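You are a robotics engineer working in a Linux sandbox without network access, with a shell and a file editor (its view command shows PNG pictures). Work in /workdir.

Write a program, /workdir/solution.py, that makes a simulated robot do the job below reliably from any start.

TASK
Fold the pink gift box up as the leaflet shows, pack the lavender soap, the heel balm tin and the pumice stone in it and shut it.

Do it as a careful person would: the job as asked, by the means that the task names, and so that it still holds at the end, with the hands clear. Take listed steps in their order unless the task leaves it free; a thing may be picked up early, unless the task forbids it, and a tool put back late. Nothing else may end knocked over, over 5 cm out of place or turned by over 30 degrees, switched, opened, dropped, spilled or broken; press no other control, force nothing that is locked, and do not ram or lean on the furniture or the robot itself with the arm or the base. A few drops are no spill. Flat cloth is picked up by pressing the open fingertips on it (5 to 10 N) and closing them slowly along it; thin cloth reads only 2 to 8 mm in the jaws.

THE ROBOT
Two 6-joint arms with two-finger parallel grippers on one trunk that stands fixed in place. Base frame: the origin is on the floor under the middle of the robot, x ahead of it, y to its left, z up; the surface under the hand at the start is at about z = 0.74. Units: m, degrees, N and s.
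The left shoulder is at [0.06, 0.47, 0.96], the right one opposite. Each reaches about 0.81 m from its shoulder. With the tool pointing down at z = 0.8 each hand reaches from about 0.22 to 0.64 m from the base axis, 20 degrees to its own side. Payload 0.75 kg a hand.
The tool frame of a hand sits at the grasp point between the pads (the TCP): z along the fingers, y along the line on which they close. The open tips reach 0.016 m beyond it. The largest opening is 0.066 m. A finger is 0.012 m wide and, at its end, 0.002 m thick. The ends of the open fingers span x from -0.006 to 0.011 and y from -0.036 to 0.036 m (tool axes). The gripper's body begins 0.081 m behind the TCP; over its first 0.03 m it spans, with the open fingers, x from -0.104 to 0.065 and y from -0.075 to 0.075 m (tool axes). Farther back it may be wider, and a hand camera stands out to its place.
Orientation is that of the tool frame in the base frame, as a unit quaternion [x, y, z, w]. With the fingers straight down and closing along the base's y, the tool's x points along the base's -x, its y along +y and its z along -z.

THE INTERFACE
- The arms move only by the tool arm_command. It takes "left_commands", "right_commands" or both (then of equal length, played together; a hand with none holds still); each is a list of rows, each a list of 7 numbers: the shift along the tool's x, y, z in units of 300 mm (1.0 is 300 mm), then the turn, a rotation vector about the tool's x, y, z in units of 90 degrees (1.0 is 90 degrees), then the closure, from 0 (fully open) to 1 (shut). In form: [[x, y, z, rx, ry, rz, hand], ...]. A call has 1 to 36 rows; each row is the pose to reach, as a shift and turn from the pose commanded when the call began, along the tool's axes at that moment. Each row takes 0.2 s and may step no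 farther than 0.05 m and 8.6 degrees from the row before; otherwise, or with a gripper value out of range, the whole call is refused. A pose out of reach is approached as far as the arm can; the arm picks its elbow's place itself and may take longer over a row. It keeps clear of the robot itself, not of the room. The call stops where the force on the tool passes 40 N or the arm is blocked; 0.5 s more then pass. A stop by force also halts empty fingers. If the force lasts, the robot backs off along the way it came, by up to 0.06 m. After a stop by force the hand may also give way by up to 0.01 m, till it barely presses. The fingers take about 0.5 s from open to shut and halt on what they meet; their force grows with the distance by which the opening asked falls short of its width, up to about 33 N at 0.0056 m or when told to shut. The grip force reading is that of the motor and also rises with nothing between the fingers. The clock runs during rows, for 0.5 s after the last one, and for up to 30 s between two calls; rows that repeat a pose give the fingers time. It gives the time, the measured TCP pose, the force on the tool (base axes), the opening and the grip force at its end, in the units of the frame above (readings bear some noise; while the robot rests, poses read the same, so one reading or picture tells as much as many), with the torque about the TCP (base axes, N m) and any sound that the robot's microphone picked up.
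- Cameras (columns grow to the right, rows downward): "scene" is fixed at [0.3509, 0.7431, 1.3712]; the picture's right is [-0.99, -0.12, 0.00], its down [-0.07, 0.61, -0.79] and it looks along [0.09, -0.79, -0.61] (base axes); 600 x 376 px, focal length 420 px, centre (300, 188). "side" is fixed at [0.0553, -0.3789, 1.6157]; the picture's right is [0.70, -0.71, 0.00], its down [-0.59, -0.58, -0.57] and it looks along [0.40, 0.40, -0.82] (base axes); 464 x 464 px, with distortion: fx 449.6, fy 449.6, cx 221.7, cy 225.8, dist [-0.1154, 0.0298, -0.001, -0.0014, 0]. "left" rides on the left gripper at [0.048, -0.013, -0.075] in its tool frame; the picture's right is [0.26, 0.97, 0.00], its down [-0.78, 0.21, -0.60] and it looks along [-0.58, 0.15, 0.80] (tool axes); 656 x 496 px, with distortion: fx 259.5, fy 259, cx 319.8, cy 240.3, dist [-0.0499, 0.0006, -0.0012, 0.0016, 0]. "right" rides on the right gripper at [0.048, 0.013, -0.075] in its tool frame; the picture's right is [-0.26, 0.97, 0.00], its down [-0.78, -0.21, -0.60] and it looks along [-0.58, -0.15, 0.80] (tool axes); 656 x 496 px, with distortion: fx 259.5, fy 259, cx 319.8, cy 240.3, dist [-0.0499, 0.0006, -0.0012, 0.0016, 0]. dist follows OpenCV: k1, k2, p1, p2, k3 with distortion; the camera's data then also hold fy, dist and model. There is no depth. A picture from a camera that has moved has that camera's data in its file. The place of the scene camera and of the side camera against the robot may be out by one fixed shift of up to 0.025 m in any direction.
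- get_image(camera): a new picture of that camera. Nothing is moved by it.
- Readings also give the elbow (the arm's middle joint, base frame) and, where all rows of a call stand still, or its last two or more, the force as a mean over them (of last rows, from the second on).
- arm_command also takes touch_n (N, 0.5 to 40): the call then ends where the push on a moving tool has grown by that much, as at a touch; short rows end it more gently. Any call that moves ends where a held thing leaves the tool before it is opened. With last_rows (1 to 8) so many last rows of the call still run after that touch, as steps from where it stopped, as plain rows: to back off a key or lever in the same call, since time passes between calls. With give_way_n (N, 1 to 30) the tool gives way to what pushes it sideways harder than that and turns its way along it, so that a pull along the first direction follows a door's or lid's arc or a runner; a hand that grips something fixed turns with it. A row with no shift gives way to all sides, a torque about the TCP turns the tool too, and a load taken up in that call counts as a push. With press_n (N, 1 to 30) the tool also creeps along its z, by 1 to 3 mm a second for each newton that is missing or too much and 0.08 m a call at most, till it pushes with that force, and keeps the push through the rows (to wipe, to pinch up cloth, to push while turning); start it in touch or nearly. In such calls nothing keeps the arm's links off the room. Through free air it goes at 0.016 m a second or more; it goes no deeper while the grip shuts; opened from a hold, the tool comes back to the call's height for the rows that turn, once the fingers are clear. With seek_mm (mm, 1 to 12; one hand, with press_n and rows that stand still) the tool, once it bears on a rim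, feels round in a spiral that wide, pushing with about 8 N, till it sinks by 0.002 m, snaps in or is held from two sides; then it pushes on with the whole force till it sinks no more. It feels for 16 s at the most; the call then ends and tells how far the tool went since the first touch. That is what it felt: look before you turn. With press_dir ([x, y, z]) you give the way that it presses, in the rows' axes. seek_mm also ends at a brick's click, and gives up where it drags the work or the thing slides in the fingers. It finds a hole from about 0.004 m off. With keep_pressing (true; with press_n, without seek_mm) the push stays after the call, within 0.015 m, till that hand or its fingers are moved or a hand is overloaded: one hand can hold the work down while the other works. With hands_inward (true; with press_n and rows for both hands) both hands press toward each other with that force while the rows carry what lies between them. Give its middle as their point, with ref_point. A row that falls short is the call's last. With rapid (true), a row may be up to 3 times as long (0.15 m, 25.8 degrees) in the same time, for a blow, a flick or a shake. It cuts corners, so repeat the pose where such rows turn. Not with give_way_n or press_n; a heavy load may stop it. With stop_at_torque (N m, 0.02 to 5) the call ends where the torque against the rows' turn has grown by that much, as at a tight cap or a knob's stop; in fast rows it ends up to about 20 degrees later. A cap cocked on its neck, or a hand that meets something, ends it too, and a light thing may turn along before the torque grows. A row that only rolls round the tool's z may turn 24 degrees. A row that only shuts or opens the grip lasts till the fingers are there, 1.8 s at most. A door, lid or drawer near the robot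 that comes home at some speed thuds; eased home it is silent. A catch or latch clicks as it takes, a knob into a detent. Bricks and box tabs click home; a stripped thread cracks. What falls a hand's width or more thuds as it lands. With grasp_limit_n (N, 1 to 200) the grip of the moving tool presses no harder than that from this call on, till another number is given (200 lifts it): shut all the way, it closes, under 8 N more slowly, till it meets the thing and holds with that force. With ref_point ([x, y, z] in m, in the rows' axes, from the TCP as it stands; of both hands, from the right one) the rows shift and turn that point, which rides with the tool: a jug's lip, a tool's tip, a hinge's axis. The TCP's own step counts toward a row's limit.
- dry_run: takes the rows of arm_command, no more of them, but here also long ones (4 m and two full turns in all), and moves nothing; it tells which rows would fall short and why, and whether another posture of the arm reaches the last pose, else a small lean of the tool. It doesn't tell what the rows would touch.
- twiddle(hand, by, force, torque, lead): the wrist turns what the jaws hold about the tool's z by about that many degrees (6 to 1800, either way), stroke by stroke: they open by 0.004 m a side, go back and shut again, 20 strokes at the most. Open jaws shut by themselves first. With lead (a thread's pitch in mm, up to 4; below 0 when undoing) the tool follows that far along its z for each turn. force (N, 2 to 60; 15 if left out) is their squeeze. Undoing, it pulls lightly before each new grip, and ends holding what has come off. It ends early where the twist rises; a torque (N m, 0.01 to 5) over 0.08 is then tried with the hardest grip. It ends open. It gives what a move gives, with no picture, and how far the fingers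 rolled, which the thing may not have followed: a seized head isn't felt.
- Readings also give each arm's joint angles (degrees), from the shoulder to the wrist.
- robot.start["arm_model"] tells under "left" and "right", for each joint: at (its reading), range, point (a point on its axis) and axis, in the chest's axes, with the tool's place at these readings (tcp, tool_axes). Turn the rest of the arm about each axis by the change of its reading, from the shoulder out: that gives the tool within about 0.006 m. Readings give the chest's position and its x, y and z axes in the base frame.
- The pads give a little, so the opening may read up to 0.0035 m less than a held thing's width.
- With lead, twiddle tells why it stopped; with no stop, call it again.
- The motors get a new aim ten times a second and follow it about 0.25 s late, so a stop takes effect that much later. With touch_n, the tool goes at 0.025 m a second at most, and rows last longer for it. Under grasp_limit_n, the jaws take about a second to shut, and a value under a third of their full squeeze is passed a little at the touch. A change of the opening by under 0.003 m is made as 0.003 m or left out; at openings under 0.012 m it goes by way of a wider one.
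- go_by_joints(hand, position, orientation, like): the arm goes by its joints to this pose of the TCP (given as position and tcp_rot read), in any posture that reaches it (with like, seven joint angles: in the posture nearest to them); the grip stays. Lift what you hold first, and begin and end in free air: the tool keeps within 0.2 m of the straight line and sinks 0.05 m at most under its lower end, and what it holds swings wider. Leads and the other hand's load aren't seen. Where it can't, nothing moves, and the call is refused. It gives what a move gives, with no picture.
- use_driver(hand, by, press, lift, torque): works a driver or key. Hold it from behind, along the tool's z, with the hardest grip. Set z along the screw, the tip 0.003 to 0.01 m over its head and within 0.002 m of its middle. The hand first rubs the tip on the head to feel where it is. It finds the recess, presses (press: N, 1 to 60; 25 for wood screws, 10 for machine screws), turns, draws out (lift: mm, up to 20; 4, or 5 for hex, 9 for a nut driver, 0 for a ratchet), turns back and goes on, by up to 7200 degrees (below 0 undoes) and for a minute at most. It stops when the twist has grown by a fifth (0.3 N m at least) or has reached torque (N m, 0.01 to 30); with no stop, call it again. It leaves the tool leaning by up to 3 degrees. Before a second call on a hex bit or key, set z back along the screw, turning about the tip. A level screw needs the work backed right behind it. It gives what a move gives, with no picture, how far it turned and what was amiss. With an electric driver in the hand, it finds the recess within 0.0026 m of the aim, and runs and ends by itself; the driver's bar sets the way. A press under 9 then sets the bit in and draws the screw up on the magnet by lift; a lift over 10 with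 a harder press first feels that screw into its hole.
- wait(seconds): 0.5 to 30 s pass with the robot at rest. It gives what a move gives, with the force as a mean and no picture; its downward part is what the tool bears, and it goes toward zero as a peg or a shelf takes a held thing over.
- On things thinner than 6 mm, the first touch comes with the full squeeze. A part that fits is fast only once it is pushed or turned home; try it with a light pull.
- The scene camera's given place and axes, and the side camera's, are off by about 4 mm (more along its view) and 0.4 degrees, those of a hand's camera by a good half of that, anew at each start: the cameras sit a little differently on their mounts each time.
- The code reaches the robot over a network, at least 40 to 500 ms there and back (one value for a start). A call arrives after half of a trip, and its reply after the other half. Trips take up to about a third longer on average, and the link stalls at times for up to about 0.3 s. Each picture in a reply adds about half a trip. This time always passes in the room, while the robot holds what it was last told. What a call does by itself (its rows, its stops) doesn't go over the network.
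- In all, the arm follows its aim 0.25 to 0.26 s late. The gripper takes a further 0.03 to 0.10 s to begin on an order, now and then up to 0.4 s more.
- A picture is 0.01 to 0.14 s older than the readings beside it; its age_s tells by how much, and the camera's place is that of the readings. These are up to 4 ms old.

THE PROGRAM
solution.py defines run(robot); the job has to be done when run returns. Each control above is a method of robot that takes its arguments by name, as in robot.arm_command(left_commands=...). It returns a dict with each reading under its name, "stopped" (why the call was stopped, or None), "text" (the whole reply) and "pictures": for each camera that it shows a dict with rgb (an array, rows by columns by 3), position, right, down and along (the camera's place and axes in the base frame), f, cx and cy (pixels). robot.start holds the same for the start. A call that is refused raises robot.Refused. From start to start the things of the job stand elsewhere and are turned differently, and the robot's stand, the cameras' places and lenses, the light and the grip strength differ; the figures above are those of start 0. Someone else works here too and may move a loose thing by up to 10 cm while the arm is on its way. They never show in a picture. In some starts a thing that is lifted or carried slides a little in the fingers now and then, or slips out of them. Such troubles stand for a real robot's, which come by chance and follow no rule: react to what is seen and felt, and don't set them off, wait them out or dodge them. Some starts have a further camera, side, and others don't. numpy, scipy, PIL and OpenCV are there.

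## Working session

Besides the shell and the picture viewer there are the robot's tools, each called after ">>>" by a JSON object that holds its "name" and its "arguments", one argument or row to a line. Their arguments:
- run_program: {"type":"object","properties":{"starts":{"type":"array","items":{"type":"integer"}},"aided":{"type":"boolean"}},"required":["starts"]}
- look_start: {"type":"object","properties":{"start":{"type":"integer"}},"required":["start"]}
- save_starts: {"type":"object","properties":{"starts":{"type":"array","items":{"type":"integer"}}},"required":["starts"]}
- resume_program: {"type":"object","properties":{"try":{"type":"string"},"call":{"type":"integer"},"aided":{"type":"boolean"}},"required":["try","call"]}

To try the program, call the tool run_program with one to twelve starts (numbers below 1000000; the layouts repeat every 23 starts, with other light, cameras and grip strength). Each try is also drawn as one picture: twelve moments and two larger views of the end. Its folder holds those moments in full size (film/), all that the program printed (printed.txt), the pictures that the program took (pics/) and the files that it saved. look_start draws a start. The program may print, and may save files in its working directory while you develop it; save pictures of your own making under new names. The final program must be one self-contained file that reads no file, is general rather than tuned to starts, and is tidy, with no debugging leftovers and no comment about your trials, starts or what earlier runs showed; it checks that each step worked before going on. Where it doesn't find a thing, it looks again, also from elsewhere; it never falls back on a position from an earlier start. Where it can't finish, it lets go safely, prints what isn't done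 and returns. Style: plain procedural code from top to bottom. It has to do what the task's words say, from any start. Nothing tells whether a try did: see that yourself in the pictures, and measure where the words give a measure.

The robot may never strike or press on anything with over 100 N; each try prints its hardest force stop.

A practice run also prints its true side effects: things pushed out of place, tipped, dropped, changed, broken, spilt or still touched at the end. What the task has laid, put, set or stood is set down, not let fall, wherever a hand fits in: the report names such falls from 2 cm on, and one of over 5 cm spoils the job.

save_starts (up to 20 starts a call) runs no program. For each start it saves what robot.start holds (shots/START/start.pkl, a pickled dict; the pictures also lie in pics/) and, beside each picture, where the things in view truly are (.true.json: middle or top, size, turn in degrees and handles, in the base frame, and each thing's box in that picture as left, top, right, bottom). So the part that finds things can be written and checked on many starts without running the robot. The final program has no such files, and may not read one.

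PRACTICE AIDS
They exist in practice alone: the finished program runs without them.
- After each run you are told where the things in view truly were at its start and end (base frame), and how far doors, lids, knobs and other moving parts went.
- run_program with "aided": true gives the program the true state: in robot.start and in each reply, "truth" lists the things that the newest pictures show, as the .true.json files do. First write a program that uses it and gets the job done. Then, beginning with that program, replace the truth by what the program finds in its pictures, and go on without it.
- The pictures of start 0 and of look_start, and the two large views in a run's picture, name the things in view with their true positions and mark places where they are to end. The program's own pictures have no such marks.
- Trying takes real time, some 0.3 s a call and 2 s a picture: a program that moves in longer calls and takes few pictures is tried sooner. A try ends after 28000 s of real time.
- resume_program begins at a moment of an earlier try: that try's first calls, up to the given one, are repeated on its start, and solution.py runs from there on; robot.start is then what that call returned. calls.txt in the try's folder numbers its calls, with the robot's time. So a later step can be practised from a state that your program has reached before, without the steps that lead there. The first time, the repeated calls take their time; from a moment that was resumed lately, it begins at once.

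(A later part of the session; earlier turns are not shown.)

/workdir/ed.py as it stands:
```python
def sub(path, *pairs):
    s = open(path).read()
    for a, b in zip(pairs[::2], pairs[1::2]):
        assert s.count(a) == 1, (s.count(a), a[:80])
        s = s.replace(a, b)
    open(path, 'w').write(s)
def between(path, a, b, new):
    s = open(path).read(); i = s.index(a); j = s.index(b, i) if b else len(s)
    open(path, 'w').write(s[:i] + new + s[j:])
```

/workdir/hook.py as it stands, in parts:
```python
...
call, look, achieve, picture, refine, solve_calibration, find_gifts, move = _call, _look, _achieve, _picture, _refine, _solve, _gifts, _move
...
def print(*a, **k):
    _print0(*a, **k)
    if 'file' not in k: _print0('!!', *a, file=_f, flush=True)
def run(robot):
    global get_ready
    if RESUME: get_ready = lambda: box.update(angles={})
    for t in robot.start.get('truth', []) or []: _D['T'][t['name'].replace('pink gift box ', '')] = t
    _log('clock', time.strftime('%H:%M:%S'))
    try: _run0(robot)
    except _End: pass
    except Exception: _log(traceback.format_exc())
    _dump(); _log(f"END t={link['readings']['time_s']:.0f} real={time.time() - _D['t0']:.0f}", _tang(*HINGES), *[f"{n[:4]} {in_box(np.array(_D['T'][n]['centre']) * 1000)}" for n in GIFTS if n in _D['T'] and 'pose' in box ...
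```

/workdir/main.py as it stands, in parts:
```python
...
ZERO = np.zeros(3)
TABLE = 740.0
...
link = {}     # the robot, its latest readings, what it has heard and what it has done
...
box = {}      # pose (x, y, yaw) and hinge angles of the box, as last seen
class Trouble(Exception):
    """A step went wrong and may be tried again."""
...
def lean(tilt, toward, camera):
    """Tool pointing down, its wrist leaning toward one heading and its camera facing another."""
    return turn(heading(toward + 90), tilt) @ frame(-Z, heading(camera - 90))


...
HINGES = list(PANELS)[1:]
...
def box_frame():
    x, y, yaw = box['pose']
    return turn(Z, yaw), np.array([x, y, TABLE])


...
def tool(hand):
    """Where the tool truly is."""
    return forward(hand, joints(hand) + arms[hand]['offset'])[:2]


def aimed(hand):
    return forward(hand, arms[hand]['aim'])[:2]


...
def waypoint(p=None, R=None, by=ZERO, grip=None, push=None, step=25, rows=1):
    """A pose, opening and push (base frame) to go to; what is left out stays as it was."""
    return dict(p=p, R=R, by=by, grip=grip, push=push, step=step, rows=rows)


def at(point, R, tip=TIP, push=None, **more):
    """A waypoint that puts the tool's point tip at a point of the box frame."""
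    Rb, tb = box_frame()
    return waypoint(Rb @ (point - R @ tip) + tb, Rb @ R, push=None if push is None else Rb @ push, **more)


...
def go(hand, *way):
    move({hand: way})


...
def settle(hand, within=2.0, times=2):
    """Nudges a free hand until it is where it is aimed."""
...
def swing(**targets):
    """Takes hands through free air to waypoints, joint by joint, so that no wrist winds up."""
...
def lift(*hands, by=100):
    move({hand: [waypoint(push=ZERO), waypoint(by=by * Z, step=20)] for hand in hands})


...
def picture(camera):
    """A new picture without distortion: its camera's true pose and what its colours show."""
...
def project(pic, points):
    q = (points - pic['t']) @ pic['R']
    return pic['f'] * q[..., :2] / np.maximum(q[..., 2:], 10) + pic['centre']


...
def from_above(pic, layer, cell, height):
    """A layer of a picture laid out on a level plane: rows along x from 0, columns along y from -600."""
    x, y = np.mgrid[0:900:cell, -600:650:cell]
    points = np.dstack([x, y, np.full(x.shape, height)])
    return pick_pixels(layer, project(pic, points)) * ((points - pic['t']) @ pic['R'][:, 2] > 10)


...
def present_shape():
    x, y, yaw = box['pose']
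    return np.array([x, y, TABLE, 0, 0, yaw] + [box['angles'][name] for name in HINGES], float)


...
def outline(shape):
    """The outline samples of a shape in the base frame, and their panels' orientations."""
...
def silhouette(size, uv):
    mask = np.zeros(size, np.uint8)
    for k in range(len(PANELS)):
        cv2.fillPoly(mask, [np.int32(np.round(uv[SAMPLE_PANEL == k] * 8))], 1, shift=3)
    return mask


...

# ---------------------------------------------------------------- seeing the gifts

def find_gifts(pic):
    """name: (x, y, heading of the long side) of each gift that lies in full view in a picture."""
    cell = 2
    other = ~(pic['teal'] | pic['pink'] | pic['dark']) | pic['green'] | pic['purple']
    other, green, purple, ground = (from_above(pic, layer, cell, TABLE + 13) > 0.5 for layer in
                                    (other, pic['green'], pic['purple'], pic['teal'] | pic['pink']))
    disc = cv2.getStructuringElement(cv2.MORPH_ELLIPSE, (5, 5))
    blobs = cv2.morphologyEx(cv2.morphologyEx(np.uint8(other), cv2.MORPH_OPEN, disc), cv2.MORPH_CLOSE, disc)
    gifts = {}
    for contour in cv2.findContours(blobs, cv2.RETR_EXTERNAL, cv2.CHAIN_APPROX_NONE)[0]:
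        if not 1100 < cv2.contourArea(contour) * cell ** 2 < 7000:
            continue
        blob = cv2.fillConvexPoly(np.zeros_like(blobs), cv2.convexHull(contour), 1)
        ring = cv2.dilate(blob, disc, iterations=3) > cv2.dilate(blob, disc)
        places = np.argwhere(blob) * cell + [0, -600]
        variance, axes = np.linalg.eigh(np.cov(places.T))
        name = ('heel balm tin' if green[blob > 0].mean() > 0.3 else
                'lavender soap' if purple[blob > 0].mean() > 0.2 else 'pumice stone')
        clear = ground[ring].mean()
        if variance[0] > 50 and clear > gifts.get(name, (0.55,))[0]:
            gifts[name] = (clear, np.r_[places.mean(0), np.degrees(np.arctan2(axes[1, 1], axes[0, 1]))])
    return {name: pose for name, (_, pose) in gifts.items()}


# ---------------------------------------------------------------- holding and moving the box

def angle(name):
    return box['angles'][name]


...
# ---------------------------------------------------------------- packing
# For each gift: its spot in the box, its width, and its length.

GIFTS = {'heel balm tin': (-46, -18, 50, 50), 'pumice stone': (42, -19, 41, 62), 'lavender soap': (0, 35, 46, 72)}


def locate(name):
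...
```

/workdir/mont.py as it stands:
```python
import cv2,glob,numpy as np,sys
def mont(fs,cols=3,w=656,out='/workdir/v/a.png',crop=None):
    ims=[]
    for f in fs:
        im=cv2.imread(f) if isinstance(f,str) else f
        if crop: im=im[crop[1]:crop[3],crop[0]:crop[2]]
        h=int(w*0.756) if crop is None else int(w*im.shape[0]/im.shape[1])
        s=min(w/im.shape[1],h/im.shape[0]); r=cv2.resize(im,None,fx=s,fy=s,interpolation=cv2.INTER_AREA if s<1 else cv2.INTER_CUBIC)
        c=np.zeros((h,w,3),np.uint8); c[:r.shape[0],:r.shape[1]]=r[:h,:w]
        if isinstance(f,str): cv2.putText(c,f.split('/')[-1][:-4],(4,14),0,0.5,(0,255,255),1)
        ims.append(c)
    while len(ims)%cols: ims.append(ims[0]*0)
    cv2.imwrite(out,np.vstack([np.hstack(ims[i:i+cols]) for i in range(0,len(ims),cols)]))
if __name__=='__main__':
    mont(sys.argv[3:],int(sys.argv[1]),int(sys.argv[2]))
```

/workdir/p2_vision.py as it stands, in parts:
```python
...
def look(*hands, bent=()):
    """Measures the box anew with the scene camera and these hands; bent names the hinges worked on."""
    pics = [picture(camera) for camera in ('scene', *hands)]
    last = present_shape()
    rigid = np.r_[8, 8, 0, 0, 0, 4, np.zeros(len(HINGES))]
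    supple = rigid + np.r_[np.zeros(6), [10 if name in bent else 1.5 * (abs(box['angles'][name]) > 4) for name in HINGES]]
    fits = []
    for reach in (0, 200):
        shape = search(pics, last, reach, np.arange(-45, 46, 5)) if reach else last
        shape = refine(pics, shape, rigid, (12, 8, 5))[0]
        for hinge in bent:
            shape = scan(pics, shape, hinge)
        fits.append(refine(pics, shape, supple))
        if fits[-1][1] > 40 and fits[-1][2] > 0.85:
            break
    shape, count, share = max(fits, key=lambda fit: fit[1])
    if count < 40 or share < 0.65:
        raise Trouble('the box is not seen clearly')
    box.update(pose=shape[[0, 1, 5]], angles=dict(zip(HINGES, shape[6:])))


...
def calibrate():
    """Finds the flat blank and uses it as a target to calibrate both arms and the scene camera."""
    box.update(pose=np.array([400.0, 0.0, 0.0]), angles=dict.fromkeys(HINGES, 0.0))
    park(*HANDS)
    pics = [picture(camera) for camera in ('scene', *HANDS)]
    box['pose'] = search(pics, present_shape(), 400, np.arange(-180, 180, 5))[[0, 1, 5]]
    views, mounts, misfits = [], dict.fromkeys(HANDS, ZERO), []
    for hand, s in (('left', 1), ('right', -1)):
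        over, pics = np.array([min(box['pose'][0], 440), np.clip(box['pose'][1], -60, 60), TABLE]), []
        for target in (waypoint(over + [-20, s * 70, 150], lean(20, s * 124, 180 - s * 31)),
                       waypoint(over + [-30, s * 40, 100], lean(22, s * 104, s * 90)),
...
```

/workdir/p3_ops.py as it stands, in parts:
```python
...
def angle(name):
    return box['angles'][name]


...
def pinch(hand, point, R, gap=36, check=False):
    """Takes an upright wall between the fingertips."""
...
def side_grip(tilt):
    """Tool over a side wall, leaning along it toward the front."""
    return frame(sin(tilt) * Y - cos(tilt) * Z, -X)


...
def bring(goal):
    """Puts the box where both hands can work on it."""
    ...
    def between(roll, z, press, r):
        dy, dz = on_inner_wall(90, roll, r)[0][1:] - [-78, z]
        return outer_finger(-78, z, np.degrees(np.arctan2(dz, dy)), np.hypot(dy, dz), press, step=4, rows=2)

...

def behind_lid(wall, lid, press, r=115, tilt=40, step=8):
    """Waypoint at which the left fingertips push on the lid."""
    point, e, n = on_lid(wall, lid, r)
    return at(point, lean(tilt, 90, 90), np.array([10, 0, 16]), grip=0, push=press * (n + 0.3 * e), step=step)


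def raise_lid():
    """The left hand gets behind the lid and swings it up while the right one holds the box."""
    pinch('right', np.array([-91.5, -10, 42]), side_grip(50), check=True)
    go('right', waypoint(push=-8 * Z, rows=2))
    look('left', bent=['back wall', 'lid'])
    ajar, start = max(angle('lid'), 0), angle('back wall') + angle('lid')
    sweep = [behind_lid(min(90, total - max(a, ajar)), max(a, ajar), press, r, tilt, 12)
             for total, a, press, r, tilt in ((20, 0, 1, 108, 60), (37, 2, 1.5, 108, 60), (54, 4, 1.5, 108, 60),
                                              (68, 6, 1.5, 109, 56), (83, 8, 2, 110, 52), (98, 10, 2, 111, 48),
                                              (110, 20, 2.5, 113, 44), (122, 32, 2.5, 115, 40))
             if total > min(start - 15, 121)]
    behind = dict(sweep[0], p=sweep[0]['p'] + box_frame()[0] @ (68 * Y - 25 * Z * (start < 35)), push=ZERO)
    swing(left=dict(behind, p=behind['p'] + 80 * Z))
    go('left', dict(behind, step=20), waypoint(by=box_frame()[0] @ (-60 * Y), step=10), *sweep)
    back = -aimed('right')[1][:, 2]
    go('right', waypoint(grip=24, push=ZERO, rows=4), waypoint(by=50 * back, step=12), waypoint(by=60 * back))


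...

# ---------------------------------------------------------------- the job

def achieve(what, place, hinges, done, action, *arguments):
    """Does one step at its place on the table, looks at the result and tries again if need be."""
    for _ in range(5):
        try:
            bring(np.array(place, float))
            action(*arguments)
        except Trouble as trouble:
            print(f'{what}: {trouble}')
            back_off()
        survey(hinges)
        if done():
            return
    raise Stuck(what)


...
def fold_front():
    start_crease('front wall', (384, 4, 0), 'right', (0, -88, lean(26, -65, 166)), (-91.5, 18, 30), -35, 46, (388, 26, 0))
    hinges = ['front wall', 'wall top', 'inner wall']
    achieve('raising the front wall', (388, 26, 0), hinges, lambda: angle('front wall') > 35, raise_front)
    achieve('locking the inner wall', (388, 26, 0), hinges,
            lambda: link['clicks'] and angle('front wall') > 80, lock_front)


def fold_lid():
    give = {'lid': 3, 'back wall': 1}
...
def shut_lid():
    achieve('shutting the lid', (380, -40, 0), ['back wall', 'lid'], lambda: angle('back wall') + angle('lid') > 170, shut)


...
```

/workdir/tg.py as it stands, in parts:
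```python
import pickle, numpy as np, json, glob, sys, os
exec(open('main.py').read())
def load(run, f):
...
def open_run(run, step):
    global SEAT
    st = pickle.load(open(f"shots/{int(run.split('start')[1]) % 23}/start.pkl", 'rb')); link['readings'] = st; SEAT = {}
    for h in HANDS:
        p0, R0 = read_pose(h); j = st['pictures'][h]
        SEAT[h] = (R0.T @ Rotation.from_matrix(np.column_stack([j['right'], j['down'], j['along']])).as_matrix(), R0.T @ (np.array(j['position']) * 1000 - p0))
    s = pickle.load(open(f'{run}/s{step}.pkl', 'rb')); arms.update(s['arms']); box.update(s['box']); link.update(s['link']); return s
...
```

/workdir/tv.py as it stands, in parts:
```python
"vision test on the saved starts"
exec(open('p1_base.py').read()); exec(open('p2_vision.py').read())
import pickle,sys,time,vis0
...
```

```bash
cd /workdir && python3 - <<'E'
from ed import *
s = open('p2_vision.py').read()
i = s.index('def find_gifts')
s = s[:i] + '''def find_gifts(pic):
    """name: (x, y, heading of the long side) of each gift that lies in full view in a picture."""
    cell = 2
    on_box = cv2.dilate(silhouette(pic['pink'].shape, project(pic, outline(present_shape())[0])), np.ones((9, 9))) > 0
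    other = ~(pic['teal'] | pic['pink'] | pic['dark']) | pic['green'] | pic['purple']
    footprints = np.minimum(*(from_above(pic, other, cell, TABLE + height) for height in (7, 20))) > 0.5
    green, purple, ground = (from_above(pic, layer, cell, TABLE + 16) > 0.5 for layer in
                             (pic['green'], pic['purple'], pic['teal'] | pic['pink'] & on_box))
    disc = cv2.getStructuringElement(cv2.MORPH_ELLIPSE, (5, 5))
    parted = cv2.morphologyEx(np.uint8(footprints), cv2.MORPH_OPEN, disc)
    joined = cv2.morphologyEx(parted, cv2.MORPH_CLOSE, disc)
    gifts = {}
    for contour in [c for blobs in (parted, joined) for c in cv2.findContours(blobs, cv2.RETR_LIST, cv2.CHAIN_APPROX_NONE)[0]]:
        if not 1100 < -cv2.contourArea(contour, oriented=True) * cell ** 2 < 5000:
            continue
        blob = cv2.fillConvexPoly(np.zeros_like(parted), cv2.convexHull(contour), 1)
        ring = cv2.dilate(blob, disc, iterations=4) > cv2.dilate(blob, disc, iterations=2)
        places = np.argwhere(blob) * cell + [0, -600]
        axes = np.linalg.eigh(np.cov(places.T))[1]
        name = ('heel balm tin' if green[blob > 0].mean() > 0.3 else
                'lavender soap' if purple[blob > 0].mean() > 0.2 else 'pumice stone')
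        misfit = np.abs(np.ptp(places @ axes, axis=0) - GIFTS[name]['size']).max()
        if DEBUG: print(name, places.mean(0).round(), np.ptp(places @ axes, axis=0).round(), ground[ring].mean().round(2), green[blob > 0].mean().round(2), purple[blob > 0].mean().round(2))
        if ground[ring].mean() > 0.5 and misfit < gifts.get(name, (11,))[0]:
            gifts[name] = (misfit, np.r_[places.mean(0), np.degrees(np.arctan2(axes[1, 1], axes[0, 1]))])
    return {name: pose for name, (_, pose) in gifts.items()}


'''
s = s.replace('''# ---------------------------------------------------------------- seeing the gifts
''', '''# ---------------------------------------------------------------- seeing the gifts

GIFTS = {'heel balm tin': dict(size=(50, 50), spot=(-46, -18)),
         'pumice stone': dict(size=(41, 62), spot=(42, -19)),
         'lavender soap': dict(size=(46, 72), spot=(0, 35))}

''')
open('p2_vision.py', 'w').write(s)
sub('p3_ops.py', '''# For each gift: its spot in the box, its width, and its length.

GIFTS = {'heel balm tin': (-46, -18, 50, 50), 'pumice stone': (42, -19, 41, 62), 'lavender soap': (0, 35, 46, 72)}

''', '')
sub('tg.py', "exec(open('main.py').read())", "exec(open('main.py').read()); DEBUG = 0", "Pool(6)", "Pool(2)")
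E
./mk; python3 tg.py '047_start[4678]' '047_start1[01]'; cat > tg2.py <<'E'
import tg, sys, glob
from tg import *
tg.DEBUG = 1; run = 'runs/' + sys.argv[1]; open_run(run, 17); ims = []
for k in sys.argv[2:]:
    f = glob.glob(f'{run}/pics/{k}_*.png')[0]; print(f); pic = load(run, f); find_gifts(pic)
    im = np.full(pic['pink'].shape + (3,), 200, np.uint8)
    for l, c in (('dark', (0, 0, 0)), ('teal', (110, 110, 0)), ('pink', (120, 120, 255)), ('green', (0, 255, 0)), ('purple', (255, 0, 160))): im[pic[l]] = c
    ims += [f, im]
from mont import mont
mont(ims, 4, 330)
E
python3 tg2.py 047_start4 457 460 493 496
```

```text
047_start10 s:hp r:hlp s:hp r:l s:p r:p s:Hp r:lp s:Hp r:p s:Hp(453:65) r:P s:HP r:lP s:HP r:l s:H r:LP s:HLP r:LP s:L r:L 
047_start11 s: r:lp s: r:hlp r: s: r:hlp r: s: r: s: r:lp s: r:p r:p s: r:P s: r:lP s: r:lP r:l s: r:LP s: r:LP 
047_start4 s:hlp r:hlp s:hlp r:h s:H(466:63) r: s:p r:lp s:lp r: s:lp(483:85) r:l r:l r:lp(489:82) r:p(493:82) s:lp(496:85) 
047_start6 s:hp r:hlp s:hp r:h s:l r:Hp s:Hp r:lp s:Hp r:p(471:47) r:p(475:63) r:p(479:63) s:HlP(487:46) r:P s:HP r:lP s:HP r:lP r:l s: r:LP s:HLP r:LP s: r: 
047_start7 s:l r:hp s:l r:lp r:lp r:hlp r:p s:lp r: s:Hl r:p s:Hl r:lp r:lp s:l r:P s:HlP r:P s:HlP r:l s:P r:L s:LP r:LP 
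047_start8 s:hp r:hlp s:hp r:h s: r:p s:p r:lp s:p r:p s: r:P s:p(493:156) r:lP s:P r:lP r:l s: r:LP s:P r:LP 
runs/047_start4/pics/457_scene.png
pumice stone [849. -83.] [ 28. 127.] 0.0 0.0 0.0
pumice stone [706. -76.] [ 62. 115.] 0.41 0.0 0.0
lavender soap [ 512. -237.] [57. 76.] 0.98 0.0 0.51
heel balm tin [ 435. -275.] [50. 52.] 0.99 0.91 0.0
pumice stone [ 295. -303.] [41. 61.] 1.0 0.0 0.0
pumice stone [850. -83.] [ 28. 127.] 0.0 0.0 0.0
pumice stone [706. -76.] [ 62. 115.] 0.41 0.0 0.0
lavender soap [ 512. -237.] [57. 76.] 0.98 0.0 0.51
heel balm tin [ 435. -275.] [50. 52.] 0.99 0.91 0.0
pumice stone [ 295. -303.] [41. 61.] 1.0 0.0 0.0
runs/047_start4/pics/460_right.png
lavender soap [ 515. -244.] [61. 67.] 0.68 0.0 0.39
lavender soap [ 515. -244.] [61. 67.] 0.68 0.0 0.39
heel balm tin [ 437. -273.] [44. 52.] 1.0 0.86 0.03
runs/047_start4/pics/493_right.png
pumice stone [ 267. -376.] [40. 59.] 0.81 0.0 0.0
pumice stone [ 267. -376.] [40. 59.] 0.81 0.0 0.0
runs/047_start4/pics/496_scene.png
pumice stone [853. -82.] [ 26. 114.] 0.0 0.0 0.0
pumice stone [ 831. -473.] [ 31. 142.] 0.41 0.0 0.0
pumice stone [715. -83.] [ 55. 125.] 0.38 0.0 0.0
lavender soap [ 512. -237.] [57. 77.] 0.98 0.0 0.51
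pumice stone [ 264. -378.] [40. 61.] 0.73 0.0 0.0
pumice stone [853. -82.] [ 26. 114.] 0.0 0.0 0.0
pumice stone [708. -76.] [ 62. 119.] 0.41 0.0 0.0
lavender soap [ 512. -237.] [57. 77.] 0.98 0.0 0.51
```

View /workdir/v/a.png

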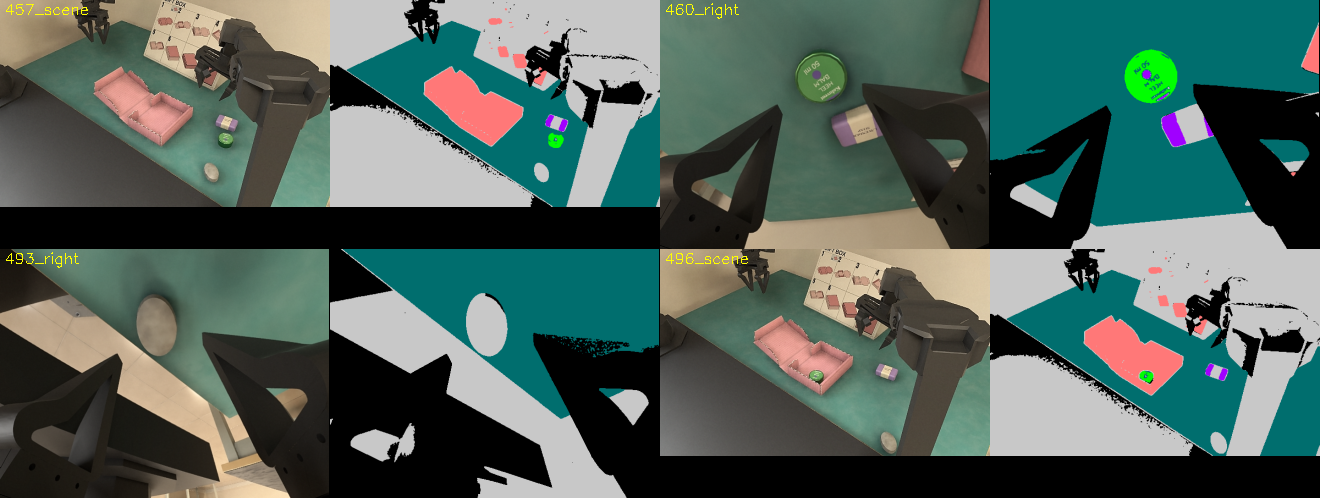

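```bash
cd /workdir && python3 - <<'E'
import pickle
T=pickle.load(open('runs/047_start4/s17.pkl','rb'))['T']
for n in ('heel balm tin','pumice stone','lavender soap'): print(T[n])
E
```

```text
{'name': 'heel balm tin', 'centre': [0.441, -0.274, 0.752], 'size': [0.052, 0.049, 0.024], 'yaw': -69.0, 'tilt': 0, 'foot_top_z': [0.74, 0.764]}
{'name': 'pumice stone', 'centre': [0.301, -0.301, 0.751], 'size': [0.062, 0.041, 0.022], 'yaw': -128.0, 'tilt': 0, 'foot_top_z': [0.74, 0.762]}
{'name': 'lavender soap', 'centre': [0.517, -0.238, 0.752], 'size': [0.072, 0.046, 0.025], 'yaw': -80.0, 'tilt': 0, 'foot_top_z': [0.74, 0.765]}
```

```bash
cd /workdir && ls runs/047_start11/pics | grep -E "^4[2-6].*(right|scene).png" | tr '\n' ' '; python3 tg2.py 047_start11 435 441 449 459 | sort -u
```

```text
421_scene.png 422_right.png 432_scene.png 434_right.png 435_scene.png 437_right.png 441_right.png 444_scene.png 446_right.png 449_right.png 455_scene.png 460_right.png 462_scene.png 464_right.png 465_scene.png 469_right.png lavender soap [ 565. -244.] [47. 61.] 0.59 0.0 0.42
lavender soap [ 566. -245.] [46. 60.] 0.6 0.0 0.43
pumice stone [ 698. -141.] [41. 70.] 0.0 0.0 0.0
runs/047_start11/pics/435_scene.png
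runs/047_start11/pics/441_right.png
runs/047_start11/pics/449_right.pngTraceback (most recent call last):
  File "/workdir/tg2.py", line 5, in <module>
    f = glob.glob(f'{run}/pics/{k}_*.png')[0]; print(f); pic = load(run, f); find_gifts(pic)
        ~~~~~~~~~~~~~~~~~~~~~~~~~~~~~~~~~~^^^
IndexError: list index out of range
```

View /workdir/v/a.png

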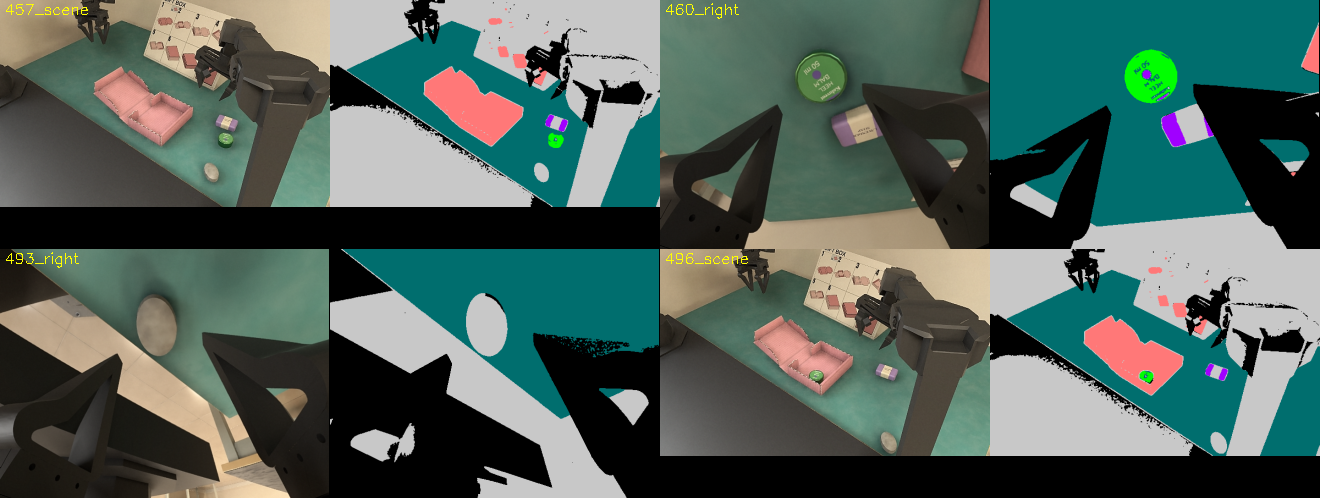

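```bash
cd /workdir && python3 tg2.py 047_start11 435 441 449 460 | sort -u
```

```text
lavender soap [ 561. -231.] [48. 87.] 0.43 0.0 0.57
lavender soap [ 565. -244.] [47. 61.] 0.59 0.0 0.42
lavender soap [ 566. -245.] [46. 60.] 0.6 0.0 0.43
pumice stone [ 698. -141.] [41. 70.] 0.0 0.0 0.0
runs/047_start11/pics/435_scene.png
runs/047_start11/pics/441_right.png
runs/047_start11/pics/449_right.png
runs/047_start11/pics/460_right.png
```

View /workdir/v/a.png

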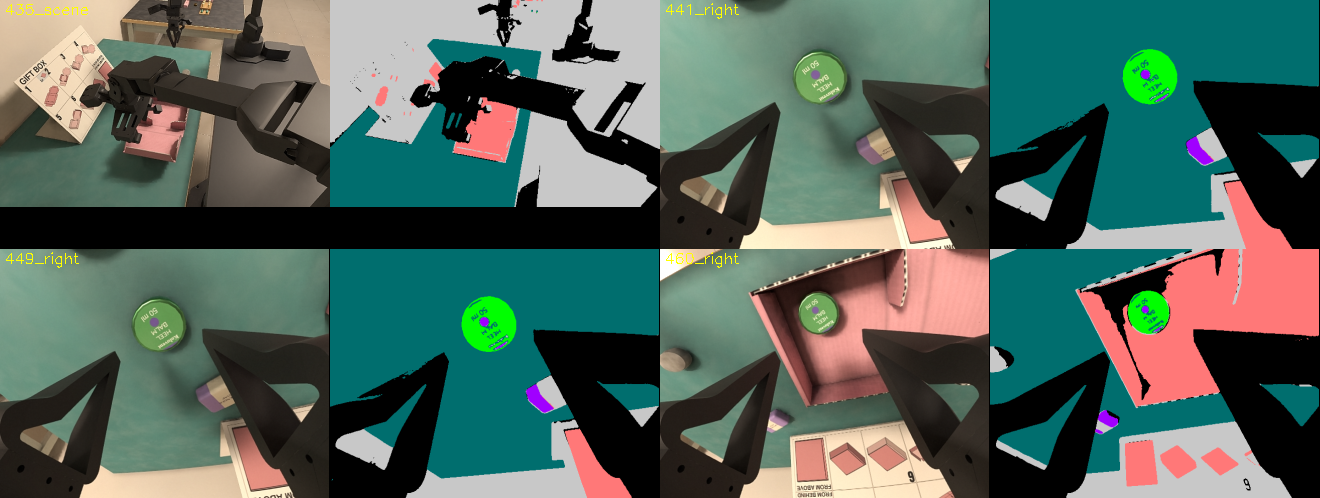

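```bash
cd /workdir && python3 - <<'E'
from ed import *
sub('p2_vision.py', '''    other = ~(pic['teal'] | pic['pink'] | pic['dark']) | pic['green'] | pic['purple']
''', '''    unlettered = cv2.morphologyEx(np.uint8(pic['green']), cv2.MORPH_CLOSE, np.ones((11, 11))) > 0
    other = ~(pic['teal'] | pic['pink'] | pic['dark']) | unlettered | pic['purple']
''')
E
./mk; python3 tg.py '047_start*' '044_start[125]' '044_start13' '044_start20' | sed 's/ s: / /g'
```

```text
044_start1 r:hlp r:hlp r: r:h(537:75)l s:l r:Hp s:H r:lp s:H r:p s:H r:P s:HP r:lP s:HP r:lP r:l r:LP s:P r:LP s:p(595:74) 
044_start13 s:hlp r:hlp s:hlp r:h s:lp r: s:Hlp r:lp s:Hlp r:p s:Hl r:P s:HlP r:lP s:HlP r:l s:H r:LP r:LP 
044_start2 r:hlp r:hl r:hl s:l r:Hp s:H r:lp s:H r:l r:l r:lp r:p s:Hl r:P s:HP r:lP s:HP r:l r:l r:HLP s:P r:LP 
044_start20 s:hp r:hlp s:hp r:hl r:H s:Hp r:lp s:Hp r:p s:HP(528:54) r:P s:HP r:lP s:HP r:lP r:l s:HL(549:48) r:LP s:P r:LP s:p(562:114) 
044_start5 s:h r:hlp s:h r:hl r:Hp r:lp r:p r:P r:lP r:lP r:l r:LP r:LP 
047_start0 r:hlp r:hp r:hl r:Hp r:lp r:p r:p s:p(469:288) r:P r:lP r:lP r:l r:HLP r:LP 
047_start10 s:hp r:hlp s:hp r:hl s:p r:Hp s:Hp r:lp s:Hp r:p s:Hp(453:65) r:P s:HP r:lP s:HP r:l s:H r:LP s:HLP r:LP s:L r:L 
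047_start11 r:hlp r:hlp r:h r:hlp r:h r:H r:lp r:p r:p r:P r:lP r:lP r:l r:LP r:LP 
047_start12 s:hp r:hp s:hp r:hl r:Hp s:Hp r:p s:Hp r:p s:HP(494:60) r:P s:HP r:lP s:HP r:lP r:l s:H r:LP s:P r:LP 
047_start14 s:hlp r:hlp s:hlp r:hl s:lp r:H s:Hlp r:lp s:Hlp r:p s:Hl r:P s:HlP r:lP s:HlP r:l s:Hl(528:87) r:HLP s:HLP 
047_start15 s:hp r:lp s:hp r:h r:Hp s:p r:lp s:p r:p r:P r:lP r:l r:LP r:LP 
047_start16 s:hl r:hlp s:hl r:hl s:l r:H s:l r:lp s:l r:p r:P s:lP r:P s:lP r:l r:LP s:P r:LP 
047_start4 s:hlp r:hlp s:hlp r:h r:H s:Hp r:lp s:Hlp r: s:Hlp(483:85) r:l r:l r:lp(489:82) r:p(493:82) s:Hlp(496:85) 
047_start6 s:hp r:hlp s:hp r:h s:l r:Hp s:Hp r:lp s:Hp r:p(471:47) r:p(475:63) r:p(479:63) s:HlP(487:46) r:P s:HP r:lP s:HP r:lP r:l r:LP s:HLP r:LP r: 
047_start7 s:l r:hp s:l r:lp r:lp r:hlp r:hp s:lp r: s:Hl r:p s:Hl r:lp r:lp s:l r:P s:HlP r:P s:HlP r:l s:P r:L s:LP r:LP 
047_start8 s:p r:hlp s:p r:h r:p s:p r:lp s:p r:p r:P s:p(493:156) r:lP s:P r:lP r:l r:LP s:P r:LP 
047_start9 s:hlp r:hlp s:hlp r:hl s:lp r:Hp s:H(477:16)lp r:Hlp s:H(480:16)lp r:p s:H(489:16)l r:P s:H(497:16)l r:lP s:H(500:16)l r:l s:H(509:16) r:LP s:H(517:14)L r:LP 
```

```bash
cd /workdir && python3 - <<'E'
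from ed import *
sub('p2_vision.py', "pic['teal'] | pic['pink'] & on_box))", "pic['teal'] | (pic['pink'] | pic['dark']) & on_box))")
import re
s = open('p2_vision.py').read(); s = re.sub(r"        if DEBUG.*\n", "", s); open('p2_vision.py', 'w').write(s)
sub('p2_vision.py', '''    supple = rigid + np.r_[np.zeros(6), [10 if name in bent else 1.5 * (abs(box['angles'][name]) > 4) for name in HINGES]]
''', '''    bent = [name for name in bent if name not in box['locked']]
    springy = [name for name in HINGES if name not in box['locked'] and abs(box['angles'][name]) > 4]
    supple = rigid + np.r_[np.zeros(6), [10 if name in bent else 1.5 * (name in springy) for name in HINGES]]
''', "angles=dict.fromkeys(HINGES, 0.0))", "angles=dict.fromkeys(HINGES, 0.0), locked=[])")
sub('hook.py', "box.update(angles={})", "box.update(angles={}, locked=[])")
sub('p3_ops.py', '''            lambda: link['clicks'] and angle('front wall') > 80, lock_front)
''', '''            lambda: link['clicks'] and angle('front wall') > 80, lock_front)
    box['locked'] = hinges + ['near side', 'far side', 'near front ear', 'far front ear']
    box['angles'].update(dict.fromkeys(box['locked'], 90))
''')
between('p3_ops.py', 'def raise_lid():', '# ---------------------------------------------------------------- the job', '''def lid_swing():
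    """0 with the lid flat on the table, 180 with it shut."""
    return angle('back wall') + angle('lid')


def raise_lid():
    """The left hand gets behind the lid and swings it up; while it lies low, the right one holds the box."""
    low = lid_swing() < 75
    if low:
        bring(np.array([380.0, -40, 0]))
        pinch('right', np.array([-91.5, -10, 42]), side_grip(50), check=True)
        go('right', waypoint(push=-8 * Z, rows=2))
        look('left', bent=['back wall', 'lid'])
    ajar, start = np.clip(angle('lid'), 0, 50), lid_swing()
    sweep = [behind_lid(min(90, total - max(a, ajar)), max(a, ajar), press, r, tilt, 12)
             for total, a, press, r, tilt in ((20, 0, 1, 108, 60), (37, 2, 1.5, 108, 60), (54, 4, 1.5, 108, 60),
                                              (68, 6, 1.5, 109, 56), (83, 8, 2, 110, 52), (98, 10, 2, 111, 48),
                                              (110, 20, 2.5, 112, 44), (122, 32, 2.5, 112, 40))
             if total > min(start - 15, 121)]
    behind = dict(sweep[0], p=sweep[0]['p'] + box_frame()[0] @ (68 * Y - 25 * Z * (start < 35)), push=ZERO)
    swing(left=dict(behind, p=behind['p'] + 80 * Z))
    go('left', dict(behind, step=20), waypoint(by=box_frame()[0] @ (-60 * Y), step=10), *sweep)
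    if low:
        back = -aimed('right')[1][:, 2]
        go('right', waypoint(grip=24, push=ZERO, rows=4), waypoint(by=50 * back, step=12), waypoint(by=60 * back))
    box['angles'].update({'back wall': 70, 'lid': 55})


def shut():
    """The left hand lowers the lid while the right one tucks the flap in."""
    R = lean(52, -90, 90)

    def on_flap(y, z, press=0, step=6):
        return at(np.array([0, y, z]), R, np.array([10, 0, 16]), grip=0, push=press * Y, step=step, rows=2)

    raise_lid()
    swing(right=on_flap(-190, 150))
    go('left', behind_lid(90, 45, 2.5), behind_lid(90, 62, 2.5))
    go('right', on_flap(-89, 112, step=15))
    settle('right')
    go('right', on_flap(-74, 96), on_flap(-66, 90, 2), on_flap(-62, 87, 2))
    move({'left': [behind_lid(90, 72, 1.5, step=5)], 'right': [on_flap(-66, 63, 3)]})
    box['angles'].update({'back wall': 86, 'lid': 80, 'flap': 90})
    # Once the flap stands on the wall, the left fingertips keep the box from sliding away from the right ones.
    for lid, depth in ((74, -63), (75, -59), (75.5, -55), (76, -51), (76.5, -47), (77, -43), (77, -39)):
        move({'left': [behind_lid(90, lid, 3, step=3)], 'right': [on_flap(depth, 63, 3, 2)]})
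        if lid > 75 and (tool('left')[0] - aimed('left')[0])[2] < 1:
            break
    go('right', on_flap(-70, 66), on_flap(-85, 80), on_flap(-100, 90))
    go('left', behind_lid(90, 81, 3, step=4))
    if (tool('left')[0] - aimed('left')[0])[2] > 8:
        raise Trouble('the flap does not go in')
    box['angles'].update({'back wall': 88, 'lid': 90})
    go('right', on_flap(-140, 120, step=20))
    go('left', behind_lid(90, 85, 5), behind_lid(90, 90, 6), waypoint(push=-10 * Z, rows=4))
    call('wait', seconds=10)
    link['done'].add('lid')
    lift('left')


''')
sub('p3_ops.py', "r=115, tilt=40", "r=112, tilt=40",
 "            bring(np.array(place, float))\n", "            if place:\n                bring(np.array(place, float))\n",
 "achieve('shutting the lid', (380, -40, 0), ['back wall', 'lid'], lambda: angle('back wall') + angle('lid') > 170, shut)",
 "achieve('shutting the lid', None, ['back wall', 'lid'], lambda: 'lid' in link['done'] and lid_swing() > 173, shut)")
E
./mk 20 "('047_start8',20)" "['']" 1; for s in 0 6 9 10 11 12 14 16; do ./S 047_start$s 20 NONE | grep survey | tail -1 | grep -o "bw=.*lid=[0-9()]*"; done
```

```text
bw=86(88) lid=90(95)
bw=86(88) lid=92(95)
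bw=86(87) lid=92(94)
bw=86(87) lid=94(94)
bw=86(88) lid=92(94)
bw=86(87) lid=92(93)
bw=86(87) lid=92(93)
bw=87(88) lid=89(94)
```

>>> {"name": "resume_program", "arguments": {
  "try": "047_start8",
  "call": 489,
  "aided": true
}}

```text
start 8: the program ran to its end; ended at 985 s after 31 calls; force stops 0; side effects: none; picture: runs/048_start8/film.png
truly, at the start (base frame, m): pink gift box middle [0.356, -0.052, 0.741], turned 14.0 degrees; lavender soap middle [0.522, -0.252, 0.752], turned -96.0 degrees; pink gift box inside top [0.356, -0.05, 0.743], turned 14.0 degrees; heel balm tin middle [0.436, -0.294, 0.752], turned -84.0 degrees; pumice stone middle [0.364, -0.29, 0.751], turned -90.0 degrees; pink gift box left side middle [0.244, -0.08, 0.741], turned to 0.0 degrees (shut 90.0, open 0.0); pink gift box left back ear middle [0.22, 0.017, 0.741], turned to 0.0 degrees (shut 90.0, open 0.0); pink gift box back wall middle [0.332, 0.046, 0.741], turned to -0.0 degrees (shut 90.0, open 0.0); pink gift box left front ear middle [0.269, -0.179, 0.741], turned to -0.0 degrees (shut 90.0, open 0.0); pink gift box left lid wing middle [0.205, 0.116, 0.741], turned to 0.0 degrees (shut 90.0, open 0.0); pink gift box front wall middle [0.38, -0.15, 0.741], turned to -0.0 degrees (shut 90.0, open 0.0); pink gift box lid middle [0.308, 0.138, 0.741], turned to -0.0 degrees (shut 90.0, open 0.0); pink gift box wall top middle [0.387, -0.176, 0.741], turned to -0.0 degrees (shut 90.0, open 0.0); pink gift box right side middle [0.468, -0.024, 0.741], turned to 0.0 degrees (shut 90.0, open 0.0); pink gift box right back ear middle [0.444, 0.073, 0.741], turned to 0.0 degrees (shut 90.0, open 0.0); pink gift box inner wall middle [0.394, -0.202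, 0.741], turned to -0.0 degrees (shut 90.0, open 0.0)
truly, at the end (base frame, m): pink gift box middle [0.378, -0.023, 0.741], turned 2.0 degrees; lavender soap middle [0.374, 0.008, 0.755], turned -1.0 degrees; pink gift box inside top [0.377, -0.021, 0.743], turned 2.0 degrees; heel balm tin middle [0.33, -0.047, 0.755], turned -78.0 degrees; pumice stone middle [0.421, -0.045, 0.754], turned 3.0 degrees; pink gift box wall top middle [0.38, -0.096, 0.789], turned to 91.1 degrees (shut 90.0, open 0.0); pink gift box front wall middle [0.38, -0.1, 0.766], turned to 89.4 degrees (shut 90.0, open 0.0); pink gift box inner wall middle [0.38, -0.092, 0.766], turned to 88.1 degrees (shut 90.0, open 0.0); pink gift box lid flap middle [0.379, -0.088, 0.766], turned to 85.7 degrees (shut 90.0, open 0.0); pink gift box right front ear middle [0.442, -0.094, 0.765], turned to 89.6 degrees (shut 90.0, open 0.0); pink gift box left front ear middle [0.317, -0.098, 0.766], turned to 89.6 degrees (shut 90.0, open 0.0); pink gift box lid middle [0.377, -0.016, 0.788], turned to 93.9 degrees (shut 90.0, open 0.0); pink gift box back wall middle [0.375, 0.055, 0.766], turned to 87.5 degrees (shut 90.0, open 0.0); pink gift box right lid wing middle [0.462, -0.016, 0.77], turned to 98.0 degrees (shut 90.0, open 0.0); pink gift box left lid wing middle [0.292, -0.021, 0.769], turned to 93.5 degrees (shut 90.0, open 0.0); pink gift box right side middle [0.469, -0.02, 0.766], turned to 90.2 degrees (shut 90.0, open 0.0)
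truly, parts that move: pink gift box left side turns from 90 (shut) to 0 (open) degrees: 0 at the start, 0 to 146.6 on the way, 89.6 at the end; pink gift box left back ear turns from 90 (shut) to 0 (open) degrees: 0 at the start, -27.9 to 147.8 on the way, 90 at the end; pink gift box back wall turns from 90 (shut) to 0 (open) degrees: -0 at the start, -0.1 to 90.5 on the way, 87.5 at the end; pink gift box left front ear turns from 90 (shut) to 0 (open) degrees: -0 at the start, -27.9 to 147.8 on the way, 89.6 at the end; pink gift box left lid wing turns from 90 (shut) to 0 (open) degrees: 0 at the start, 0 to 159.4 on the way, 93.5 at the end; pink gift box front wall turns from 90 (shut) to 0 (open) degrees: -0 at the start, -2.3 to 90.8 on the way, 89.4 at the end; pink gift box lid turns from 90 (shut) to 0 (open) degrees: -0 at the start, -1.5 to 93.9 on the way, 93.9 at the end; pink gift box wall top turns from 90 (shut) to 0 (open) degrees: -0 at the start, -0.2 to 98.2 on the way, 91.1 at the end
The box is folded, packed and shut.
```

```bash
cd /workdir && cat > T <<'E'
#!/bin/bash
./S $1 20 "shut|raise_lid" 150 | sed -E 's/ w=0.0\/[0-9]*//; s/bw=90 //; s/ nw=[0-9]* fw=[0-9]*//' | awk '/lid=6[5-9]|lid=7/{p=1} p'
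E
chmod +x T; ./T 048_start8
```

```text
.506 r [1 -64.3 85.2] [0.9 0.5 1.7] [-4.1 -6.3 3.5] lid=65 flap=93 [378 -33 1]
.507 l [-0.3 -32.4 84.9] [-0.3 0.6 -3.5] [-4.7 6.9 2.7] lid=78 flap=92 [378 -31 1]
.507 r [0.1 -64.8 62.2] [0 3.9 2.6] [0.2 -1 2.5] lid=78 flap=92 [378 -31 1]
.508 l [-0.4 -34.4 79.9] [-0.4 -0.3 -4.8] [-4.2 8 2] lid=81 flap=92 [378 -31 1]
.508 r [-0.2 -64.4 60.9] [-0.2 1.3 1.3] [-3.8 -5.4 2.4] lid=81 flap=92 [378 -31 1]
.509 l [-1.1 -34.5 77.6] [-1.1 0.1 -5.2] [-5.6 8.2 2.4] lid=82 flap=92 [378 -28 1]
.509 r [0.9 -61.4 60.5] [0.8 0.4 0.9] [-3.5 -4.9 2.5] lid=82 flap=92 [378 -28 1]
.510 l [-1.2 -34.8 76.3] [-1.1 0.1 -5.5] [-5.2 8.5 2.8] lid=83 flap=92 [377 -23 2]
.510 r [-0.5 -56.2 61.8] [-0.5 1.5 2.2] [-3.9 -5.6 2.2] lid=83 flap=92 [377 -23 2]
.511 r [-0.2 -102.6 85.8] [-0.2 0.1 -0.8] [4.7 2.9 -4.9] lid=83 flap=92 [377 -23 2]
.512 l [-1.3 -36.8 66.4] [-1.3 0.4 -5] [-4.3 6.7 2.9] lid=87 flap=91 [377 -23 2]
.513 r [-0.7 -142.7 115.2] [-0.7 0 -1.4] [4.9 2.1 -5.3] lid=87 flap=91 [377 -23 2]
.514 l [-3.9 -38.9 47.4] [-4 -0.2 -6.5] [-3.2 4.9 14.4] lid=92 flap=88 [377 -23 2]
 held lid=92 flap=88
.516 lift l [-4.8 -41.7 153] [-4.7 -2.7 -0.9] [0.3 -0.5 -4.3] lid=94 flap=86 [378 -23 2]
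 2 survey [380.2 -26.8 0.7] [2.2 -3.8 -1.3] 628/0.99 wt=47(91) bw=87(88) lid=89(94) nfe=84(90)
!! The box is folded, packed and shut.
END t=984 real=1618 fw=89 wt=91 iw=88 bw=88 lid=94 flap=86 ns=90 nfe=90 nbe=90 nw=94 fs=90 ffe=90 fbe=90 fw=98 heel [-50.5 -19.5 15] pumi [40.5 -18.7 
```

```bash
cd /workdir && sed -i "s/on_flap(-66, 90, 2), on_flap(-62, 87, 2))/on_flap(-68, 90, 2), on_flap(-67, 87, 2))/; s/'right': \[on_flap(-66, 63, 3)\]/'right': [on_flap(-73, 63, 3)]/; s/in ((74, -63),/in ((74, -73), (74, -68), (74, -63),/" solution.py && diff <(head -c $(stat -c %s main.py) solution.py) main.py | grep -c '^<'
```

```text
4
```

>>> {"name": "resume_program", "arguments": {
  "try": "047_start8",
  "call": 489,
  "aided": true
}}

```text
start 8: the program ran to its end; ended at 988 s after 33 calls; force stops 0; side effects: none; picture: runs/049_start8/film.png
truly, at the start (base frame, m): pink gift box middle [0.356, -0.052, 0.741], turned 14.0 degrees; lavender soap middle [0.522, -0.252, 0.752], turned -96.0 degrees; pink gift box inside top [0.356, -0.05, 0.743], turned 14.0 degrees; heel balm tin middle [0.436, -0.294, 0.752], turned -84.0 degrees; pumice stone middle [0.364, -0.29, 0.751], turned -90.0 degrees; pink gift box left side middle [0.244, -0.08, 0.741], turned to 0.0 degrees (shut 90.0, open 0.0); pink gift box left back ear middle [0.22, 0.017, 0.741], turned to 0.0 degrees (shut 90.0, open 0.0); pink gift box back wall middle [0.332, 0.046, 0.741], turned to -0.0 degrees (shut 90.0, open 0.0); pink gift box left front ear middle [0.269, -0.179, 0.741], turned to -0.0 degrees (shut 90.0, open 0.0); pink gift box left lid wing middle [0.205, 0.116, 0.741], turned to 0.0 degrees (shut 90.0, open 0.0); pink gift box front wall middle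 [0.38, -0.15, 0.741], turned to -0.0 degrees (shut 90.0, open 0.0); pink gift box lid middle [0.308, 0.138, 0.741], turned to -0.0 degrees (shut 90.0, open 0.0); pink gift box wall top middle [0.387, -0.176, 0.741], turned to -0.0 degrees (shut 90.0, open 0.0); pink gift box right side middle [0.468, -0.024, 0.741], turned to 0.0 degrees (shut 90.0, open 0.0); pink gift box right back ear middle [0.444, 0.073, 0.741], turned to 0.0 degrees (shut 90.0, open 0.0); pink gift box inner wall middle [0.394, -0.202, 0.741], turned to -0.0 degrees (shut 90.0, open 0.0)
truly, at the end (base frame, m): pink gift box middle [0.375, -0.017, 0.741], turned 2.0 degrees; lavender soap middle [0.372, 0.014, 0.755], turned 0.0 degrees; pink gift box inside top [0.375, -0.015, 0.743], turned 2.0 degrees; heel balm tin middle [0.328, -0.042, 0.755], turned -77.0 degrees; pumice stone middle [0.419, -0.039, 0.754], turned 3.0 degrees; pink gift box wall top middle [0.378, -0.09, 0.789], turned to 91.1 degrees (shut 90.0, open 0.0); pink gift box front wall middle [0.378, -0.094, 0.766], turned to 89.4 degrees (shut 90.0, open 0.0); pink gift box inner wall middle [0.378, -0.086, 0.766], turned to 88.0 degrees (shut 90.0, open 0.0); pink gift box lid flap middle [0.378, -0.082, 0.766], turned to 85.7 degrees (shut 90.0, open 0.0); pink gift box lid middle [0.375, -0.01, 0.788], turned to 94.0 degrees (shut 90.0, open 0.0); pink gift box back wall middle [0.372, 0.061, 0.766], turned to 87.5 degrees (shut 90.0, open 0.0); pink gift box right back ear middle [0.437, 0.059, 0.765], turned to 89.4 degrees (shut 90.0, open 0.0); pink gift box right lid wing middle [0.46, -0.009, 0.769], turned to 97.9 degrees (shut 90.0, open 0.0); pink gift box left lid wing middle [0.289, -0.016, 0.769], turned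 to 93.6 degrees (shut 90.0, open 0.0); pink gift box left back ear middle [0.308, 0.054, 0.766], turned to 89.4 degrees (shut 90.0, open 0.0); pink gift box right side middle [0.467, -0.013, 0.766], turned to 90.2 degrees (shut 90.0, open 0.0)
truly, parts that move: pink gift box left side turns from 90 (shut) to 0 (open) degrees: 0 at the start, 0 to 89.7 on the way, 89.6 at the end; pink gift box left back ear turns from 90 (shut) to 0 (open) degrees: 0 at the start, 0 to 90 on the way, 89.4 at the end; pink gift box back wall turns from 90 (shut) to 0 (open) degrees: -0 at the start, -0 to 90.5 on the way, 87.5 at the end; pink gift box left front ear turns from 90 (shut) to 0 (open) degrees: -0 at the start, -0 to -0 on the way, -0 at the end; pink gift box left lid wing turns from 90 (shut) to 0 (open) degrees: 0 at the start, 0 to 93.9 on the way, 93.6 at the end; pink gift box front wall turns from 90 (shut) to 0 (open) degrees: -0 at the start, -0 to 90.6 on the way, 89.4 at the end; pink gift box lid turns from 90 (shut) to 0 (open) degrees: -0 at the start, -0.9 to 94 on the way, 94 at the end; pink gift box wall top turns from 90 (shut) to 0 (open) degrees: -0 at the start, -0 to 91.2 on the way, 91.1 at the end
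The box is folded, packed and shut.
```

```bash
cd /workdir && ./T 049_start8
```

```text
.505 r [0.2 -69 84.6] [0.2 0.7 1.1] [-4.3 -4.2 4.3] bw=89 lid=65 flap=85 [376 -32 1]
.506 l [-1.5 -32.6 85.4] [-1.4 0.4 -3] [-4.6 7.1 2.7] bw=88 lid=76 flap=85 [376 -32 1]
.506 r [-0.5 -71.8 61.7] [-0.4 3.9 2.1] [0.2 -0.8 4.2] bw=88 lid=76 flap=85 [376 -32 1]
.507 l [-1.2 -35.2 84.8] [-1.2 -1 0] [-5.4 9.3 7.7] lid=74 flap=88 [376 -32 1]
.507 r [0.5 -72.7 61.8] [0.5 3.1 2.2] [0.4 -2 2.8] lid=74 flap=88 [376 -32 1]
.508 l [-1.2 -35.3 84.8] [-1.2 -1.1 0] [-4.8 9.5 7.1] lid=74 flap=88 [376 -32 1]
.508 r [3.1 -72.9 61.1] [3 -2.2 1.6] [-5.1 -8.5 5.1] lid=74 flap=88 [376 -32 1]
.509 l [-1.1 -35.3 84.8] [-1.1 -1 0] [-6.4 10.8 8.7] lid=74 flap=89 [376 -32 1]
.509 r [7.6 -72 61.2] [7.3 -6.2 1.7] [-3.1 -9.7 5.5] lid=74 flap=89 [376 -32 1]
.510 l [-1.1 -35.3 84.9] [-1.2 -0.5 2] [-6.6 12.1 10] lid=74 flap=90 [376 -32 1]
.510 r [9.9 -72.4 60.3] [9.6 -10.5 0.8] [-5.4 -14.3 5.8] lid=74 flap=90 [376 -32 1]
.511 l [-0.7 -36.3 85.1] [-0.7 -1.3 3.2] [-8.4 13.6 10.2] lid=73 flap=90 [376 -32 1]
.511 r [13.4 -72.1 59.7] [12.9 -14.2 0.3] [-4 -15.5 6.3] lid=73 flap=90 [376 -32 1]
.512 l [-0.9 -35.6 78.4] [-0.9 -0.5 -2.6] [-3.1 4.9 2.6] bw=86 lid=82 flap=96 [376 -25 2]
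.512 r [5.7 -58.6 59.8] [5.5 -4.8 0.4] [-3.2 -6.1 3.8] bw=86 lid=82 flap=96 [376 -25 2]
.513 r [-0.2 -103.7 84.9] [-0.2 -1 -1.6] [4.2 3 -3.5] bw=86 lid=83 flap=92 [375 -17 2]
.514 l [-1.7 -37.1 66.3] [-1.6 0.1 -5] [-3.2 5.1 4.1] bw=87 lid=87 flap=91 [375 -17 2]
.515 r [0.3 -142.9 115.9] [0.3 -0.2 -0.6] [4 2.8 -3.8] bw=87 lid=88 flap=90 [375 -17 2]
.516 l [-3.7 -38.7 47.3] [-3.7 -0 -6.5] [-4.1 5.1 12.9] lid=92 flap=88 [375 -17 2]
 held lid=92 flap=88
.518 lift l [-4.4 -40.8 154.2] [-4.3 -1.9 0.3] [-0.7 -1.1 -4] bw=88 lid=94 flap=86 [375 -17 2]
 2 survey [378.3 -21.2 1.2] [3.3 -4.2 -0.8] 623/0.99 wt=47(91) bw=87(88) lid=89(94) nfe=84(90)
!! The box is folded, packed and shut.
END t=988 real=202 fw=89 wt=91 iw=88 bw=88 lid=94 flap=86 ns=90 nfe=90 nbe=89 nw=94 fs=90 ffe=90 fbe=89 fw=98 heel [-50.7 -19.8 15] pumi [40.3 -18.6 1
```

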